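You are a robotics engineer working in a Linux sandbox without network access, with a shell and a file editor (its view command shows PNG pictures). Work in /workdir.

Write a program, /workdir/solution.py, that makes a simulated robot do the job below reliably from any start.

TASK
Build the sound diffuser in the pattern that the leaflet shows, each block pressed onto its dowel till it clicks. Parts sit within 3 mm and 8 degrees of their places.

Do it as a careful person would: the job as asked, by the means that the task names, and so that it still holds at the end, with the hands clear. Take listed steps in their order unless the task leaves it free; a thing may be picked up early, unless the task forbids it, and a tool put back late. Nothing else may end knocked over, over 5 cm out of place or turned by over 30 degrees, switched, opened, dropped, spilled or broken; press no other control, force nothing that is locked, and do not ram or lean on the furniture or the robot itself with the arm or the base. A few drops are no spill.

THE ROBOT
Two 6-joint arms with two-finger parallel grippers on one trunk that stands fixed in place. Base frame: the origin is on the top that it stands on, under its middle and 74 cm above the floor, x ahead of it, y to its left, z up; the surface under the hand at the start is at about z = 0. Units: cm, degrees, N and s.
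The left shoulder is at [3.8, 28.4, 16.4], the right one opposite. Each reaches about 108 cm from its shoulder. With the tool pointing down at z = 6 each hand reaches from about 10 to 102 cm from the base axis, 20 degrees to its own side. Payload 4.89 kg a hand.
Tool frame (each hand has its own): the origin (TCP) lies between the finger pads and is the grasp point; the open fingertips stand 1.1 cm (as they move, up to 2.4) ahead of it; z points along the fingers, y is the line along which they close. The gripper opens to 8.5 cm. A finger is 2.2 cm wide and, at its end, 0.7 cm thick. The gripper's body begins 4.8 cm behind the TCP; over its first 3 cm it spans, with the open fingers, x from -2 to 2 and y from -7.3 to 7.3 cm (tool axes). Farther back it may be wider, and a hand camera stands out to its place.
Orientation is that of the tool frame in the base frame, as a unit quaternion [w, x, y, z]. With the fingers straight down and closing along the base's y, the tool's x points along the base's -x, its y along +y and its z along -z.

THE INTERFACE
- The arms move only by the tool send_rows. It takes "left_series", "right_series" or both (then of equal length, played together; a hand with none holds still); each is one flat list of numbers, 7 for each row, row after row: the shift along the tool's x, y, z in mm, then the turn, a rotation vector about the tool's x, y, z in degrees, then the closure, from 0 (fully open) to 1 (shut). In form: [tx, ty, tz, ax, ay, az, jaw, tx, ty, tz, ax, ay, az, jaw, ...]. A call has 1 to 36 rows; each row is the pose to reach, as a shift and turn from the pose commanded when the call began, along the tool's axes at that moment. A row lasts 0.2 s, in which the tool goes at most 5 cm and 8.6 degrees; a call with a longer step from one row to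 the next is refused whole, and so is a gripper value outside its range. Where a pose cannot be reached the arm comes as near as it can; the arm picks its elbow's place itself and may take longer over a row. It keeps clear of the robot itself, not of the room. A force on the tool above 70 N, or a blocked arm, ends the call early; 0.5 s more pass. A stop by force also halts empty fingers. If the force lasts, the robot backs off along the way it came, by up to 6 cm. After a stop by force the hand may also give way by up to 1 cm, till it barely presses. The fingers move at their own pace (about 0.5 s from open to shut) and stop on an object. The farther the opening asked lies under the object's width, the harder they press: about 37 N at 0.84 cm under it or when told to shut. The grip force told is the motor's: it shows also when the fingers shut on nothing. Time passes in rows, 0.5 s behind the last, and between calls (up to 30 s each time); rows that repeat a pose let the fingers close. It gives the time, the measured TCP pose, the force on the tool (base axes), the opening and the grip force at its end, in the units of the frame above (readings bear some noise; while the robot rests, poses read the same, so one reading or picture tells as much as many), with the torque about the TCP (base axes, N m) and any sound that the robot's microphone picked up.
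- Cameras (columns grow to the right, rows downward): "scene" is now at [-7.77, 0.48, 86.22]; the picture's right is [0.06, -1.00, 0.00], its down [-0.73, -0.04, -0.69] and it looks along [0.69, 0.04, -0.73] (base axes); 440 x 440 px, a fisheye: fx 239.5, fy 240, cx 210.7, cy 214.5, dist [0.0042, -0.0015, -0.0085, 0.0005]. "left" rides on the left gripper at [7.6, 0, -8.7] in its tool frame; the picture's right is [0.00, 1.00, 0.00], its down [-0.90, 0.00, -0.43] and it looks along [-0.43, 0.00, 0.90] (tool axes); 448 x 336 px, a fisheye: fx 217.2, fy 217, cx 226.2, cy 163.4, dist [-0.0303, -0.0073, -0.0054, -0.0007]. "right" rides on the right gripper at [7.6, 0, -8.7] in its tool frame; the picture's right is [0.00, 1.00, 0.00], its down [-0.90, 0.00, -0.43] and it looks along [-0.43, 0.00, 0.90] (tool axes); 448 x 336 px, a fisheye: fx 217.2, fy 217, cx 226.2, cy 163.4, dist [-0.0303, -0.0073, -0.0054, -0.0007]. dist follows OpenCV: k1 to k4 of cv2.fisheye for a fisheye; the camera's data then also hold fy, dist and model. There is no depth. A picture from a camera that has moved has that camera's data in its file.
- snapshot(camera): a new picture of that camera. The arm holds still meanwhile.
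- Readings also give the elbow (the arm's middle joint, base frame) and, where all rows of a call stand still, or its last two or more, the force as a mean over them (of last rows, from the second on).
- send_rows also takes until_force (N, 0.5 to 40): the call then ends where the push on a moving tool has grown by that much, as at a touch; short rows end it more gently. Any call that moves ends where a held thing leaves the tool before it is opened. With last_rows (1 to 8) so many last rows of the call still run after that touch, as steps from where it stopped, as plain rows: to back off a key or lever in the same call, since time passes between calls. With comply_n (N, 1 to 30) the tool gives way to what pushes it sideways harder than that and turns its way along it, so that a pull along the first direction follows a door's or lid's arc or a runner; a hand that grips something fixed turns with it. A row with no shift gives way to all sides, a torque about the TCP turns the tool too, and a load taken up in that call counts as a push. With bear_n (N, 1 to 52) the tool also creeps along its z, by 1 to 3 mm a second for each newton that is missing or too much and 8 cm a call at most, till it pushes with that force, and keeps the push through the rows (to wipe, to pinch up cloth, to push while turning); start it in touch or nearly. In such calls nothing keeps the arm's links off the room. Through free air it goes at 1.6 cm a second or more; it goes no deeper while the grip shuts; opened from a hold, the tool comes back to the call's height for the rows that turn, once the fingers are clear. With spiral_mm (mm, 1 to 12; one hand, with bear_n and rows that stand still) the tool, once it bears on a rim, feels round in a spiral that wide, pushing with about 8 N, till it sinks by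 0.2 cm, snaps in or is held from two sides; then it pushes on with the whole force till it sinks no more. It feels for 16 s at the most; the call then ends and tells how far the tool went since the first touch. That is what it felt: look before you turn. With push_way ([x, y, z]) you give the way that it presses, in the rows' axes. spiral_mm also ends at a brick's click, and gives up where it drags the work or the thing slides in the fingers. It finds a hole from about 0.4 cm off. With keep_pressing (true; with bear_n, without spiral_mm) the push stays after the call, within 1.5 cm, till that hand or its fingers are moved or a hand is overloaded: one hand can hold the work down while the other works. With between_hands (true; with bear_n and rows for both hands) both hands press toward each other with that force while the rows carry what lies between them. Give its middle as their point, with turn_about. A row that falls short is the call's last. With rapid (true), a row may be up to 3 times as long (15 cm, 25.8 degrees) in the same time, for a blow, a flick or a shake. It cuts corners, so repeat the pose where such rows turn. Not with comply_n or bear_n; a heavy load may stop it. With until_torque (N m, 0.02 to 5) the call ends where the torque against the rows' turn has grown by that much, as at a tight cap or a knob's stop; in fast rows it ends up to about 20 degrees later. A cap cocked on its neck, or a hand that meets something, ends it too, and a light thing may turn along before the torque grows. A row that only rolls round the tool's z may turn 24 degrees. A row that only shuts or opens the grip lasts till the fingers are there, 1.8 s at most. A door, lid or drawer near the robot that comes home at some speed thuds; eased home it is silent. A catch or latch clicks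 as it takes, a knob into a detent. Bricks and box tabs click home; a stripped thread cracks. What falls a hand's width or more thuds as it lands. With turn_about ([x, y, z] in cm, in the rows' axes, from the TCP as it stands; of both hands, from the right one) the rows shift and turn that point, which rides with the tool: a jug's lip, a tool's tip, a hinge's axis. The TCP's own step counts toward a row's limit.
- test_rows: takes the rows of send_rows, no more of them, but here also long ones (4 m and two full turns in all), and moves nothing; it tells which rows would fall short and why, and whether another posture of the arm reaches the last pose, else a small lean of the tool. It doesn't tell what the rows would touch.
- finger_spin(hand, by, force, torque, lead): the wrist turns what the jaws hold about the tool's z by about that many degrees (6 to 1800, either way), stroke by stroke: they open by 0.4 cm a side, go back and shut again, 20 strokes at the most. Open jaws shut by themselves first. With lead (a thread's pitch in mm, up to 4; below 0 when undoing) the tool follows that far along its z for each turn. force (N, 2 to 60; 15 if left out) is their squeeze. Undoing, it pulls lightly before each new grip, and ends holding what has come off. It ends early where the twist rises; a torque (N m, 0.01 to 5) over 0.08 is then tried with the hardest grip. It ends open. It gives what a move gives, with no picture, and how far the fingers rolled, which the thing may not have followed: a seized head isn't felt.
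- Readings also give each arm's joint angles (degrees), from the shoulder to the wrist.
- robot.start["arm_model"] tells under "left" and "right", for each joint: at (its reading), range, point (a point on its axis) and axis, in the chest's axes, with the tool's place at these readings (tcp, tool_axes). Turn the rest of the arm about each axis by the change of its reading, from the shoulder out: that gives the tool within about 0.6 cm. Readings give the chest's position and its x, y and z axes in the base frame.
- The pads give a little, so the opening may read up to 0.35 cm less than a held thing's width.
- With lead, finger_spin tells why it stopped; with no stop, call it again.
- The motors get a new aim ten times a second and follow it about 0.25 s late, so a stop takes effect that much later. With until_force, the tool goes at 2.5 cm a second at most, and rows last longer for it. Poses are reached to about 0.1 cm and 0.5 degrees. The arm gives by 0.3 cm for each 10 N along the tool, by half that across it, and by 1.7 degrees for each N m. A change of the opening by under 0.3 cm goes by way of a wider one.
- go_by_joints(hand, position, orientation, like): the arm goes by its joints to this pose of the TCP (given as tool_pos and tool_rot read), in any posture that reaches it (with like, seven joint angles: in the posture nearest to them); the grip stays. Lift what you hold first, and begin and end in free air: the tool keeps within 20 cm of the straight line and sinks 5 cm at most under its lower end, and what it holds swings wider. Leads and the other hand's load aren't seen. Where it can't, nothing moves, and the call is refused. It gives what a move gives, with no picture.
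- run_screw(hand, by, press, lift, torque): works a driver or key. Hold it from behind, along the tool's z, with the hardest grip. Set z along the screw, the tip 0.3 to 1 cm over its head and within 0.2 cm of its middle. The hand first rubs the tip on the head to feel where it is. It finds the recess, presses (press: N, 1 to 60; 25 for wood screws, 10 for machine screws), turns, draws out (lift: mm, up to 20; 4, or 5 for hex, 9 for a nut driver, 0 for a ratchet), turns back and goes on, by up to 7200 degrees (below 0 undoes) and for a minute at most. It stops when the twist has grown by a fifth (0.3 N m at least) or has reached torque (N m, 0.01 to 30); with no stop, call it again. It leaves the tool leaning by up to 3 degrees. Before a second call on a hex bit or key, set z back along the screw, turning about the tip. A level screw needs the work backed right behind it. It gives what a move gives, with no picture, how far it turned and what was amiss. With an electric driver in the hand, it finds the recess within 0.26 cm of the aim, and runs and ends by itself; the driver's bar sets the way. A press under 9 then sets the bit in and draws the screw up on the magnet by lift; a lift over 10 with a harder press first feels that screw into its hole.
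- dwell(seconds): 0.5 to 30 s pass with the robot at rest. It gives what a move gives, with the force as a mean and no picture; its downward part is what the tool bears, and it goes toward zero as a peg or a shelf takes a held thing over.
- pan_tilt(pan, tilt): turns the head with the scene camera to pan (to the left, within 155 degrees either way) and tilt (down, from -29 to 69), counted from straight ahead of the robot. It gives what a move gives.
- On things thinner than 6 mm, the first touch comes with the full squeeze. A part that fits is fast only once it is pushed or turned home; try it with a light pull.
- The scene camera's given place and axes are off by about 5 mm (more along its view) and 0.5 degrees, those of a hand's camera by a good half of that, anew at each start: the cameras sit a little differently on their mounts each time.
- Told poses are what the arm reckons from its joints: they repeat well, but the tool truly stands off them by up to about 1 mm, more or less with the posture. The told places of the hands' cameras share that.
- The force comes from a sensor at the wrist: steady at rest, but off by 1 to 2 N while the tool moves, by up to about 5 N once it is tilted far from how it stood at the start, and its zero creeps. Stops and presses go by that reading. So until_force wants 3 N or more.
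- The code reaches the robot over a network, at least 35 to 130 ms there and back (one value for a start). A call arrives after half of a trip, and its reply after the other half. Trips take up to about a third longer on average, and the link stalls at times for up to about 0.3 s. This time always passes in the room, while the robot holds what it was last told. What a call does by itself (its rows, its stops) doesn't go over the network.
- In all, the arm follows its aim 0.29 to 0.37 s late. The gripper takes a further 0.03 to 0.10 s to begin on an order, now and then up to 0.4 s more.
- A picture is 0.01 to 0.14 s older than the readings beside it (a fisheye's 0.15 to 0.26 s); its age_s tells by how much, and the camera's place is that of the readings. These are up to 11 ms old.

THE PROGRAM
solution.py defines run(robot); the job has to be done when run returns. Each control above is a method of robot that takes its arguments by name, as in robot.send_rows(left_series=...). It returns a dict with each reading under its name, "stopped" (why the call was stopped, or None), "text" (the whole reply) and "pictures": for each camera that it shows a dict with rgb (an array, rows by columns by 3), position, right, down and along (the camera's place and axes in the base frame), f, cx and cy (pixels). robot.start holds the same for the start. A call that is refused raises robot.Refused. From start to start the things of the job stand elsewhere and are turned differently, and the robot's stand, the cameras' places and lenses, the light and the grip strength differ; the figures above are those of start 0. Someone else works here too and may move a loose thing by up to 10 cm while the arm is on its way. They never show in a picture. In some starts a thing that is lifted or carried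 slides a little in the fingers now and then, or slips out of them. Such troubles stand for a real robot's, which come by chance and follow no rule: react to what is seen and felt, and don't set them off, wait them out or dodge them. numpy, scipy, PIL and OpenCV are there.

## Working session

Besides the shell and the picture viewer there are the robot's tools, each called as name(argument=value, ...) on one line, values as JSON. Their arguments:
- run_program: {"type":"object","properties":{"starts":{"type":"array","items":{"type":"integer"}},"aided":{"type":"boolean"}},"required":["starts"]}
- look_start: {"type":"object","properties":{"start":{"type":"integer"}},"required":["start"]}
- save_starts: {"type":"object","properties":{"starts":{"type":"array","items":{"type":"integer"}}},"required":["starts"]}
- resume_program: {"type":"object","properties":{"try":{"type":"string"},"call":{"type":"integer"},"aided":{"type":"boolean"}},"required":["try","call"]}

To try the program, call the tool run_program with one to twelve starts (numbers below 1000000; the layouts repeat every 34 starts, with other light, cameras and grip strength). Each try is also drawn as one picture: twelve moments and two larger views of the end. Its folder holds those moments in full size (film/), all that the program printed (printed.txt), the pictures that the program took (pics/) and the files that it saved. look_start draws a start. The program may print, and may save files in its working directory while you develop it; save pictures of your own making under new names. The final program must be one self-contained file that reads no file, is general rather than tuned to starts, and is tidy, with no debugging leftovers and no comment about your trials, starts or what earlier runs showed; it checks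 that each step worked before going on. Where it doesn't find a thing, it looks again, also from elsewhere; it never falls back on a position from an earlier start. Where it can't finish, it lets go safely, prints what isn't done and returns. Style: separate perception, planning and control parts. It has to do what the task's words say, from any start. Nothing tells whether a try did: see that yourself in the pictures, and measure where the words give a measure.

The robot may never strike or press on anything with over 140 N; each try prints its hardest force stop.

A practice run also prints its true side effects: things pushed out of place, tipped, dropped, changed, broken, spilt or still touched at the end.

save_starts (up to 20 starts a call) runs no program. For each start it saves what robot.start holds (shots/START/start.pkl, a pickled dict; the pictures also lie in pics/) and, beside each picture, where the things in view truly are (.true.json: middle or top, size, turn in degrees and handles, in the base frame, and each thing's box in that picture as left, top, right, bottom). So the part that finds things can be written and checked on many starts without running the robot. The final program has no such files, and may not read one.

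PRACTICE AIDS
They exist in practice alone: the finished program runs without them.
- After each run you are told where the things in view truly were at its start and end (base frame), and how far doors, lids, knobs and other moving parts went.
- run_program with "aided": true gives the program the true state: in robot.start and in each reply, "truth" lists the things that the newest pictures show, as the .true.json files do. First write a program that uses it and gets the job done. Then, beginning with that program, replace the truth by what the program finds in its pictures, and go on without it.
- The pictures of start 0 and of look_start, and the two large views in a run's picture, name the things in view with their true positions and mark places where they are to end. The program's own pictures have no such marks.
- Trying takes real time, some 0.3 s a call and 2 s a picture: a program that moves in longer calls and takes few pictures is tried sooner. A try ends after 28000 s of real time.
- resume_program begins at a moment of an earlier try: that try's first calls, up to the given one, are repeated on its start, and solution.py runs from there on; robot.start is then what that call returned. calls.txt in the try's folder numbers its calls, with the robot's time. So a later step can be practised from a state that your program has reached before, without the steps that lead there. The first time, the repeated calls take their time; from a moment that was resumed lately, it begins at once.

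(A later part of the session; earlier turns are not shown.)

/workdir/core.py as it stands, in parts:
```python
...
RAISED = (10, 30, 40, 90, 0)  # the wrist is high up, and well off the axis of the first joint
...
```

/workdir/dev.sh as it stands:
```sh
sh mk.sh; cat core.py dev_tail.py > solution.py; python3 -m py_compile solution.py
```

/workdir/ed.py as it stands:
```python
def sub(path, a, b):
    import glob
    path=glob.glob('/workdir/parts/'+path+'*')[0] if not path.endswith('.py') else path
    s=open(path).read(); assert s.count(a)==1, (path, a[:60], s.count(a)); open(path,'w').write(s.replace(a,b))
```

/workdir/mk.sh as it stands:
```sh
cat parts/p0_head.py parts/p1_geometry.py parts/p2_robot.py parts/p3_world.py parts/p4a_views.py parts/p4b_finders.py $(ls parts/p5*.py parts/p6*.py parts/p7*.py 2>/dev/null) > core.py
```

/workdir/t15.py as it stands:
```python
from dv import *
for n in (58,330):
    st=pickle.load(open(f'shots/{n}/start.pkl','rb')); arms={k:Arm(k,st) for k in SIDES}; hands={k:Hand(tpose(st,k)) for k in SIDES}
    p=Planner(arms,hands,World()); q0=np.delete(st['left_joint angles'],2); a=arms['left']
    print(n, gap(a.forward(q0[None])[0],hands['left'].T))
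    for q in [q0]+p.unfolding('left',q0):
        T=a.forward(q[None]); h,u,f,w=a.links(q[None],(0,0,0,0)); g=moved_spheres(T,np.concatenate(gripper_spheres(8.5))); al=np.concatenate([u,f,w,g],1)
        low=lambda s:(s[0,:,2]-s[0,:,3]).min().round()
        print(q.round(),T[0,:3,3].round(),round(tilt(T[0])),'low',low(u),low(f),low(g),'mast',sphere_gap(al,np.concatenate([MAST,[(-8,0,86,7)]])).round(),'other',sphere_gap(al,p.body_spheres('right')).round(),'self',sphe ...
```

```bash
cd /workdir; python3 - <<'E'
from ed import sub
sub('p5','''        stops = [q, (q[0], *RAISED[:2], *q[3:]), (q[0], *RAISED)]
''','''        stops = [q] + [(q[0], *RAISED[:2], *q[3:]), (q[0], *RAISED)] * bool(q[4] < 20)
''')
sub('p5','''        stops = [q] + [(q[0], *RAISED[:2], *q[3:]), (q[0], *RAISED)] * bool(q[4] < 20)
''','''        stops = [q]
        if q[4] < 20:  # the wrist has to flip over
            stops += [(q[0], *RAISED[:2], *q[3:]), (q[0], *RAISED)]
''')
E
./mk.sh; python3 t15.py | tail -12; ./dev.sh
```

```text
330 (np.float64(0.038719998268190864), np.float64(0.11459152082901332))
[162. -83.  99.  16.  90. 162.] [22. 61. 35.] 0 low 12.0 16.0 34.0 mast [48.] other [68.] self [10.]
[162. -68.  84.  16.  90. 129.] [20. 61. 46.] 0 low 13.0 26.0 45.0 mast [49.] other [67.] self [10.]
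[162. -54.  69.  16.  90.  97.] [15. 59. 55.] 0 low 14.0 35.0 54.0 mast [49.] other [67.] self [10.]
[162. -39.  54.  15.  90.  65.] [ 8. 57. 63.] 0 low 14.0 43.0 62.0 mast [44.] other [66.] self [8.]
[162. -25.  40.  15.  90.  32.] [-1. 54. 69.] 0 low 15.0 49.0 68.0 mast [37.] other [62.] self [8.]
[162. -10.  25.  15.  90.   0.] [-10.  51.  72.] 0 low 15.0 52.0 71.0 mast [32.] other [59.] self [8.]
[128. -10.  25.  15.  90.   0.] [-12.  40.  72.] 0 low 15.0 52.0 71.0 mast [28.] other [61.] self [8.]
[ 93. -10.  25.  15.  90.   0.] [-8. 30. 72.] 0 low 15.0 52.0 71.0 mast [19.] other [53.] self [8.]
[ 59. -10.  25.  15.  90.   0.] [ 1. 24. 72.] 0 low 15.0 52.0 71.0 mast [14.] other [45.] self [8.]
[ 25. -10.  25.  15.  90.   0.] [12. 24. 72.] 0 low 15.0 52.0 71.0 mast [18.] other [41.] self [8.]
[25. -5. 60. 55. 90.  0.] [35. 14. 57.] 0 low 15.0 53.0 56.0 mast [21.] other [30.] self [10.]
```

run_program(starts=[58,466,330,92])

```text
start 58: the program ran to its end; ended at 720 s after 359 calls; force stops 0; side effects: none; picture: runs/028_start58/film.png
truly, at the start (base frame, cm): diffuser frame middle [40.5, 3.7, 1.6], turned 103.0 degrees; diffuser block middle [30.8, 52.7, 2.3], turned 29.0 degrees; diffuser block middle [22.8, 6.3, 1.5], turned -180.0 degrees; diffuser block middle [38.7, 24.7, 2.6], turned -168.0 degrees; diffuser block middle [22.8, -18.0, 3.9], turned 96.0 degrees; diffuser block middle [19.0, 42.7, 4.0], turned 7.0 degrees; diffuser block middle [36.3, -14.2, 5.1], turned 18.0 degrees; diffuser block middle [44.0, 57.5, 2.3], turned -107.0 degrees; diffuser block middle [35.8, -25.9, 3.9], turned -118.0 degrees; diffuser block middle [51.9, 46.9, 3.9], turned 133.0 degrees; diffuser block middle [21.5, -1.3, 5.3],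 turned 139.0 degrees; diffuser block middle [28.6, 43.6, 6.4], turned 126.0 degrees; return box leaflet middle [41.9, 100.0, 13.3], turned -90.0 degrees; diffuser leaflet middle [66.0, 2.9, 13.3], turned -91.0 degrees; red tape gun middle [15.9, 87.4, 2.9], turned 10.0 degrees; patch lead middle [60.0, 85.8, 0.3]
truly, at the end (base frame, cm): diffuser frame middle [40.4, 3.8, 1.6], turned 103.0 degrees; diffuser block middle [36.8, 5.4, 3.5], turned -77.0 degrees; diffuser block middle [48.0, -1.7, 3.5], turned -167.0 degrees; diffuser block middle [42.4, 1.8, 3.5], turned 103.0 degrees; diffuser block middle [46.0, 7.5, 4.8], turned 103.0 degrees; diffuser block middle [35.7, 10.0, 6.0], turned 13.0 degrees; diffuser block middle [47.0, 2.9, 6.0], turned 13.0 degrees; diffuser block middle [41.4, 6.4, 6.0], turned 103.0 degrees; diffuser block middle [40.3, 11.0, 4.8], turned 13.0 degrees; diffuser block middle [38.9, -3.8, 4.8], turned 103.0 degrees; diffuser block middle [43.4, -2.7, 7.3], turned 13.0 degrees; diffuser block middle [44.9, 12.0, 7.3], turned 103.0 degrees; diffuser block middle [37.8, 0.8, 7.3], turned -167.0 degrees; film viewer take-up reel middle [31.2, -67.9, 26.0], turned to 0.0 degrees (shut 0.0, open 360.0)
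truly, parts that move: film viewer take-up reel turns from 0 (shut) to 360 (open) degrees: 0 at the start, 0 to 0 on the way, 0 at the end; film viewer lamp switch turns from 0 (shut) to 40 (open) degrees: -0 at the start, -0 to -0 on the way, -0 at the end

start 466: the program ran to its end; ended at 946 s after 454 calls; force stops 0; side effects: none; picture: runs/028_start466/film.png
truly, at the start (base frame, cm): diffuser frame middle [40.5, 3.7, 1.6], turned 103.0 degrees; diffuser block middle [30.8, 52.7, 2.3], turned 29.0 degrees; diffuser block middle [22.8, 6.3, 1.5], turned -180.0 degrees; diffuser block middle [38.7, 24.7, 2.6], turned -168.0 degrees; diffuser block middle [22.8, -18.0, 3.9], turned 96.0 degrees; diffuser block middle [19.0, 42.7, 4.0], turned 7.0 degrees; diffuser block middle [36.3, -14.2, 5.1], turned 18.0 degrees; diffuser block middle [44.0, 57.5, 2.3], turned -107.0 degrees; diffuser block middle [35.8, -25.9, 3.9], turned -118.0 degrees; diffuser block middle [51.9, 46.9, 3.9], turned 133.0 degrees; diffuser block middle [21.5, -1.3, 5.3], turned 139.0 degrees; diffuser block middle [28.6, 43.6, 6.4], turned 126.0 degrees; return box leaflet middle [41.9, 100.0, 13.3], turned -90.0 degrees; diffuser leaflet middle [66.0, 2.9, 13.3], turned -91.0 degrees; block board middle [34.6, -26.8, 0.6], turned -85.0 degrees; red tape gun middle [15.9, 87.4, 2.9], turned 10.0 degrees
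truly, at the end (base frame, cm): diffuser frame middle [40.4, 3.9, 1.6], turned 103.0 degrees; diffuser block middle [36.9, 5.5, 3.5], turned -167.0 degrees; diffuser block middle [42.5, 1.9, 3.5], turned -167.0 degrees; diffuser block middle [48.1, -1.6, 3.5], turned 103.0 degrees; diffuser block middle [40.4, 11.1, 4.8], turned 103.0 degrees; diffuser block middle [41.4, 6.5, 6.0], turned 13.0 degrees; diffuser block middle [47.1, 3.0, 6.0], turned -77.0 degrees; diffuser block middle [35.8, 10.0, 6.0], turned -77.0 degrees; diffuser block middle [39.0, -3.7, 4.8], turned -167.0 degrees; diffuser block middle [46.0, 7.6, 4.8], turned 103.0 degrees; diffuser block middle [43.5, -2.7, 7.3], turned 103.0 degrees; diffuser block middle [45.0, 12.1, 7.3], turned 103.0 degrees; diffuser block middle [37.9, 0.9, 7.3], turned 13.0 degrees
truly, parts that move: film viewer take-up reel turns from 0 (shut) to 360 (open) degrees: 0 at the start, 0 to 0 on the way, 0 at the end

start 330: the program ran to its end; ended at 740 s after 367 calls; force stops 0; side effects: none; picture: runs/028_start330/film.png
truly, at the start (base frame, cm): diffuser frame middle [40.5, 3.7, 1.6], turned 103.0 degrees; diffuser block middle [30.8, 52.7, 2.3], turned 29.0 degrees; diffuser block middle [22.8, 6.3, 1.5], turned -180.0 degrees; diffuser block middle [38.7, 24.7, 2.6], turned -168.0 degrees; diffuser block middle [22.8, -18.0, 3.9], turned 96.0 degrees; diffuser block middle [19.0, 42.7, 4.0], turned 7.0 degrees; diffuser block middle [36.3, -14.2, 5.1], turned 18.0 degrees; diffuser block middle [44.0, 57.5, 2.3], turned -107.0 degrees; diffuser block middle [35.8, -25.9, 3.9], turned -118.0 degrees; diffuser block middle [51.9, 46.9, 3.9], turned 133.0 degrees; diffuser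 block middle [21.5, -1.3, 5.3], turned 139.0 degrees; diffuser block middle [28.6, 43.6, 6.4], turned 126.0 degrees; diffuser block middle [17.0, -35.0, 5.3], turned 99.0 degrees; diffuser leaflet middle [66.0, 2.9, 13.3], turned -91.0 degrees; block board middle [34.6, -26.8, 0.6], turned -85.0 degrees; red tape gun middle [15.9, 87.4, 2.9], turned 10.0 degrees
truly, at the end (base frame, cm): diffuser frame middle [40.4, 3.9, 1.6], turned 102.0 degrees; diffuser block middle [36.8, 5.5, 3.5], turned -168.0 degrees; diffuser block middle [42.4, 1.9, 3.5], turned -167.0 degrees; diffuser block middle [48.0, -1.6, 3.5], turned 102.0 degrees; diffuser block middle [40.4, 11.1, 4.8], turned 102.0 degrees; diffuser block middle [41.4, 6.5, 6.0], turned 13.0 degrees; diffuser block middle [47.0, 3.0, 6.0], turned 12.0 degrees; diffuser block middle [35.8, 10.1, 6.0], turned 12.0 degrees; diffuser block middle [38.9, -3.7, 4.8], turned -167.0 degrees; diffuser block middle [46.0, 7.5, 4.8], turned 102.0 degrees; diffuser block middle [37.8, 0.9, 7.3], turned 102.0 degrees; diffuser block middle [45.0, 12.1, 7.3], turned 103.0 degrees; diffuser block middle [43.5, -2.6, 7.3], turned -168.0 degrees; film viewer take-up reel middle [31.2, -67.9, 26.0], turned to 0.0 degrees (shut 0.0, open 360.0)
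truly, parts that move: film viewer take-up reel turns from 0 (shut) to 360 (open) degrees: 0 at the start, 0 to 0 on the way, 0 at the end

start 92: the program ran to its end; ended at 989 s after 492 calls; force stops 0; side effects: none; picture: runs/028_start92/film.png
truly, at the start (base frame, cm): diffuser frame middle [40.5, 3.7, 1.6], turned 103.0 degrees; diffuser block middle [30.8, 52.7, 2.3], turned 29.0 degrees; diffuser block middle [22.8, 6.3, 1.5], turned -180.0 degrees; diffuser block middle [38.7, 24.7, 2.6], turned -168.0 degrees; diffuser block middle [22.8, -18.0, 3.9], turned 96.0 degrees; diffuser block middle [19.0, 42.7, 4.0], turned 7.0 degrees; diffuser block middle [36.3, -14.2, 5.1], turned 18.0 degrees; diffuser block middle [44.0, 57.5, 2.3], turned -107.0 degrees; diffuser block middle [35.8, -25.9, 3.9], turned -118.0 degrees; diffuser block middle [51.9, 46.9, 3.9], turned 133.0 degrees; diffuser block middle [21.5, -1.3, 5.3], turned 139.0 degrees; diffuser block middle [28.6, 43.6, 6.4], turned 126.0 degrees; diffuser leaflet middle [66.0, 2.9, 13.3], turned -91.0 degrees; block board middle [34.6, -26.8, 0.6], turned -85.0 degrees; return box leaflet middle [41.9, 100.0, 13.3], turned -90.0 degrees; patch lead middle [60.0, 85.8, 0.3]
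truly, at the end (base frame, cm): diffuser frame middle [40.5, 3.7, 1.6], turned 103.0 degrees; diffuser block middle [37.0, 5.3, 3.5], turned -167.0 degrees; diffuser block middle [48.2, -1.8, 3.5], turned -167.0 degrees; diffuser block middle [42.6, 1.8, 3.5], turned 103.0 degrees; diffuser block middle [40.5, 11.0, 4.8], turned -167.0 degrees; diffuser block middle [41.5, 6.4, 6.0], turned -77.0 degrees; diffuser block middle [47.2, 2.8, 6.0], turned -77.0 degrees; diffuser block middle [35.9, 9.9, 6.0], turned 13.0 degrees; diffuser block middle [39.0, -3.8, 4.8], turned -167.0 degrees; diffuser block middle [46.1, 7.4, 4.8], turned 103.0 degrees; diffuser block middle [43.6, -2.8, 7.3], turned -167.0 degrees; diffuser block middle [45.1, 12.0, 7.3], turned -167.0 degrees; diffuser block middle [38.0, 0.8, 7.3], turned 103.0 degrees
truly, parts that move: film viewer take-up reel turns from 0 (shut) to 360 (open) degrees: 0 at the start, 0 to 0 on the way, 0 at the end
```

```bash
cd /workdir; ./sm 028 200 30; for s in 58 466; do ./lg 028_start$s | grep -E "blue\[1[5-9]|shoulders" | cut -c1-250 | head -4; done
```

```text
== 028_start330
[739 p80] END placed 12 calls 279 real 687 cpu 31
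== 028_start466
[348 p45] LOSE orange[22.94 -18.01 3.85] t0 s0.94
[348 p45] the orange block wasn't grasped
[383 p50] The orange block has slipped out of the right hand.
[537 p65] The blue block has slipped out of the left hand.
[782 p89] The black block has slipped out of the left hand.
[946 p102] END placed 12 calls 346 real 905 cpu 42
== 028_start58
[433 p54] The blue block has slipped out of the left hand.
[720 p79] END placed 12 calls 274 real 678 cpu 26
== 028_start92
[243 p40] The orange block has slipped out of the left hand.
[267 p44] LOSE orange[22.81 -18.08 3.85] t0 s0.93
[267 p44] the orange block isn't where it was
[336 p51] The orange block has slipped out of the left hand.
[434 p60] SHORT l [46.57 38.98 57.02] [46.57, 39.4, 56.7] [-16.0, -5.3, 0.0, 60.8, 55.3, 89.3, -1.1] t: 433.8
[527 p69] The blue block has slipped out of the left hand.
[855 p103] The black block has slipped out of the left hand.
[989 p114] END placed 12 calls 380 real 962 cpu 48
[30 p8] shoulders ['blue[18.86 41.98 3.38] t0 s0.66', 'black[21.7 -1.65 4.65] t0 s1.02', 'black[17.54 -35.05 5.25] t0 s1.02', 'black[28.63 43.13 5.95] t0 s0.60', 'black[34.55 -54.74 4.03] t77 s0.44'] [((-78.0), (170.0)), ((-16.0), (170.0))]
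 blue[19.02 42.81 4.] t0 s0.97
[384 p50] pick ('left', 'blue[19.02 42.81 4.] t0 s0.97', 7.4, 'tilt', 32, 'pitch', 32) 0.5s
[392 p51] tracked blue[19.03 42.79 4.] t0 s0.97 True 8
[31 p8] shoulders ['blue[19.09 41.92 4.] t0 s0.87', 'black[21.79 -0.79 5.25] t0 s1.06', 'black[17.24 -34.5 5.25] t0 s1.02', 'black[28.77 43.13 6.72] t0 s0.47', 'black[35.58 -53.9 5.93] t64 s0.34'] [((-69.0), (170.0)), ((-14.0), (170.0))]
 blue[19.02 42.71 4.] t0 s0.93
[475 p59] pick ('left', 'blue[19.02 42.71 4.] t0 s0.93', 7.4, 'tilt', 32, 'pitch', 32) 0.5s
[484 p60] tracked blue[19.04 42.7 4.] t0 s0.93 True 8
```

```bash
cd /workdir; for s in 466 92 58; do ./lg 028_start$s | grep -B4 -A1 -E "slipped|grasped" | cut -c1-200; echo ======; done
```

```text
[337 p45] tracked orange[22.94 -18.01 3.85] t0 s0.94 True 8
[337 p45] pick ('right', 'orange[22.94 -18.01 3.85] t0 s0.94', 7.4, 'tilt', 0, 'pitch', 0) 0.2s
[344 p45] send r 6 p [23.05, -18.01, 8.06] F [0.2, 1.2, 2.5] w 7.44 13 (right hand): F by a None
[348 p45] LOSE orange[22.94 -18.01 3.85] t0 s0.94
[348 p45] PRINT Trying again: the orange block wasn't grasped
[364 p48] look_at [22.94 -18.01 3.] 36 3 of 3
--
[368 p49] pick ('right', 'orange[25.21 -22.98 3.85] t0 s1.02', 7.4, 'tilt', 0, 'pitch', 0) 0.2s
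[380 p50] held orange 0.97 86 [0.04 0.05 -0.1] [0.01 -0.39 -0.05]
[383 p50] send r p [30.29, -17.88, 20.02] F [0.5, 0.3, 0.4] w 0.0 11 (right hand): the held thing left the tool; the commanded pose is now the measured one thud
[383 p50] PRINT Trying again: the right hand didn't arrive: stopped in row 11 (right hand): the held thing left the tool; the commanded pose is now the measured one
[383 p50] PRINT The orange block has slipped out of the right hand.
[400 p53] look_at [30.34 -17.87 3.] 36 3 of 3
--
[525 p65] tracked blue[43.39 44.55 3.35] t90 s0.97 True 1
[525 p65] pick ('left', 'blue[43.39 44.55 3.35] t90 s0.97', 7.4, 'tilt', 45, 'pitch', 45) 0.3s
[537 p65] send l p [44.69, 46.83, 15.28] F [-1.3, -1.3, -1.2] w 0.0 7 (left hand): the held thing left the tool; the commanded pose is now the measured one None
[537 p65] PRINT Trying again: the left hand didn't arrive: stopped in row 7 (left hand): the held thing left the tool; the commanded pose is now the measured one
[537 p65] PRINT The blue block has slipped out of the left hand.
[558 p68] look_at [43.4 44.6 3.] 36 3 of 3
--
[764 p88] pick ('left', 'black[16.96 -35.01 5.25] t0 s0.93', 7.4, 'tilt', 15, 'pitch', 15) 0.3s
[776 p89] held black 1.0 39 [0.07 -0.01 0.1] [-0.08 0.01 0.03]
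[782 p89] send l p [36.96, -8.54, 24.75] F [-0.8, -1.8, 0.5] w 0.0 15 (left hand): the held thing left the tool; the commanded pose is now the measured one thud
[782 p89] PRINT Trying again: the left hand didn't arrive: stopped in row 15 (left hand): the held thing left the tool; the commanded pose is now the measured one
[782 p89] PRINT The black block has slipped out of the left hand.
[808 p92] look_at [36.91 -8.85 3.] 36 3 of 3
======
[231 p40] tracked orange[51.92 46.84 3.85] t0 s0.96 True 8
[231 p40] pick ('left', 'orange[51.92 46.84 3.85] t0 s0.96', 7.4, 'tilt', 0, 'pitch', 0) 0.2s
[243 p40] send l p [51.9, 46.85, 16.98] F [-0.2, 0.4, 0.1] w 0.0 7 (left hand): the held thing left the tool; the commanded pose is now the measured one thud
[243 p40] PRINT Trying again: the left hand didn't arrive: stopped in row 7 (left hand): the held thing left the tool; the commanded pose is now the measured one
[243 p40] PRINT The orange block has slipped out of the left hand.
[257 p43] look_at [51.9 46.85 3.] 36 3 of 3
--
[325 p51] tracked orange[51.9 46.77 3.85] t0 s1.02 True 4
[325 p51] pick ('left', 'orange[51.9 46.77 3.85] t0 s1.02', 7.4, 'tilt', 0, 'pitch', 0) 0.2s
[336 p51] send l p [51.89, 46.71, 16.06] F [0.6, 0.6, 0.2] w 0.0 7 (left hand): the held thing left the tool; the commanded pose is now the measured one None
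[336 p51] PRINT Trying again: the left hand didn't arrive: stopped in row 7 (left hand): the held thing left the tool; the commanded pose is now the measured one
[336 p51] PRINT The orange block has slipped out of the left hand.
[350 p54] look_at [51.89 46.71 3.] 36 3 of 3
--
[516 p69] tracked blue[43.47 44.39 3.35] t90 s0.97 True 1
[516 p69] pick ('left', 'blue[43.47 44.39 3.35] t90 s0.97', 7.4, 'tilt', 45, 'pitch', 45) 0.3s
[527 p69] send l p [44.77, 46.69, 14.96] F [1.2, 0.9, 1.5] w 0.0 7 (left hand): the held thing left the tool; the commanded pose is now the measured one None
[527 p69] PRINT Trying again: the left hand didn't arrive: stopped in row 7 (left hand): the held thing left the tool; the commanded pose is now the measured one
[527 p69] PRINT The blue block has slipped out of the left hand.
[546 p72] look_at [43.49 44.45 3.] 36 3 of 3
--
[558 p74] tracked blue[43.57 44.42 3.35] t90 s1.01 True 5
[558 p74] pick ('left', 'blue[43.57 44.42 3.35] t90 s1.01', 7.4, 'tilt', 45, 'pitch', 45) 0.3s
[569 p74] send l p [44.81, 46.68, 15.2] F [0.9, 0.4, 1.2] w 0.0 7 (left hand): the held thing left the tool; the commanded pose is now the measured one None
[569 p74] PRINT Trying again: the left hand didn't arrive: stopped in row 7 (left hand): the held thing left the tool; the commanded pose is now the measured one
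[569 p74] PRINT The blue block has slipped out of the left hand.
[589 p77] look_at [43.53 44.45 3.] 36 3 of 3
--
[700 p88] tracked blue[19.04 42.64 4.] t0 s0.92 True 9
[700 p88] pick ('left', 'blue[19.04 42.64 4.] t0 s0.92', 7.4, 'tilt', 45, 'pitch', 45) 0.4s
[711 p88] send l p [19.89, 42.63, 17.14] F [1.3, -1.1, 0.1] w 0.0 7 (left hand): the held thing left the tool; the commanded pose is now the measured one None
[711 p88] PRINT Trying again: the left hand didn't arrive: stopped in row 7 (left hand): the held thing left the tool; the commanded pose is now the measured one
[711 p88] PRINT The blue block has slipped out of the left hand.
[731 p91] look_at [19.05 42.53 3.] 36 3 of 3
--
[747 p93] held blue 0.96 97 [0. -0.01 0.03] [0.03 -0.03 -0.09]
[747 p93] set_down (([36.32, 28.92, 7.82]), 32) 0.2s
[750 p93] send l p [35.78, 30.57, 21.74] F [0.4, -2.1, -0.4] w 0.0 14 (left hand): the held thing left the tool; the commanded pose is now the measured one None
[750 p93] PRINT Trying again: the left hand didn't arrive: stopped in row 14 (left hand): the held thing left the tool; the commanded pose is now the measured one
[750 p93] PRINT The blue block has slipped out of the left hand.
[766 p96] look_at [35.41 31.13 3.] 36 3 of 3
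--
[844 p103] tracked black[16.91 -35. 5.25] t0 s0.90 False 7
[844 p103] pick ('left', 'black[16.91 -35. 5.25] t0 s0.90', 7.4, 'tilt', 15, 'pitch', 15) 0.4s
[855 p103] send l p [17.23, -35.02, 20.73] F [1.3, -0.3, -0.4] w 0.0 7 (left hand): the held thing left the tool; the commanded pose is now the measured one None
[855 p103] PRINT Trying again: the left hand didn't arrive: stopped in row 7 (left hand): the held thing left the tool; the commanded pose is now the measured one
[855 p103] PRINT The black block has slipped out of the left hand.
[879 p106] look_at [16.91 -35.07 3.] 36 3 of 3
======
[421 p54] tracked blue[38.42 34.53 5.1] t0 s0.97 True 1
[421 p54] pick ('left', 'blue[38.42 34.53 5.1] t0 s0.97', 7.4, 'tilt', 0, 'pitch', 0) 0.2s
[433 p54] send l p [38.43, 34.57, 19.44] F [0.3, -0.1, 0.0] w 0.0 7 (left hand): the held thing left the tool; the commanded pose is now the measured one None
[433 p54] PRINT Trying again: the left hand didn't arrive: stopped in row 7 (left hand): the held thing left the tool; the commanded pose is now the measured one
[433 p54] PRINT The blue block has slipped out of the left hand.
[452 p57] look_at [38.44 34.57 3.] 36 3 of 3
======
```

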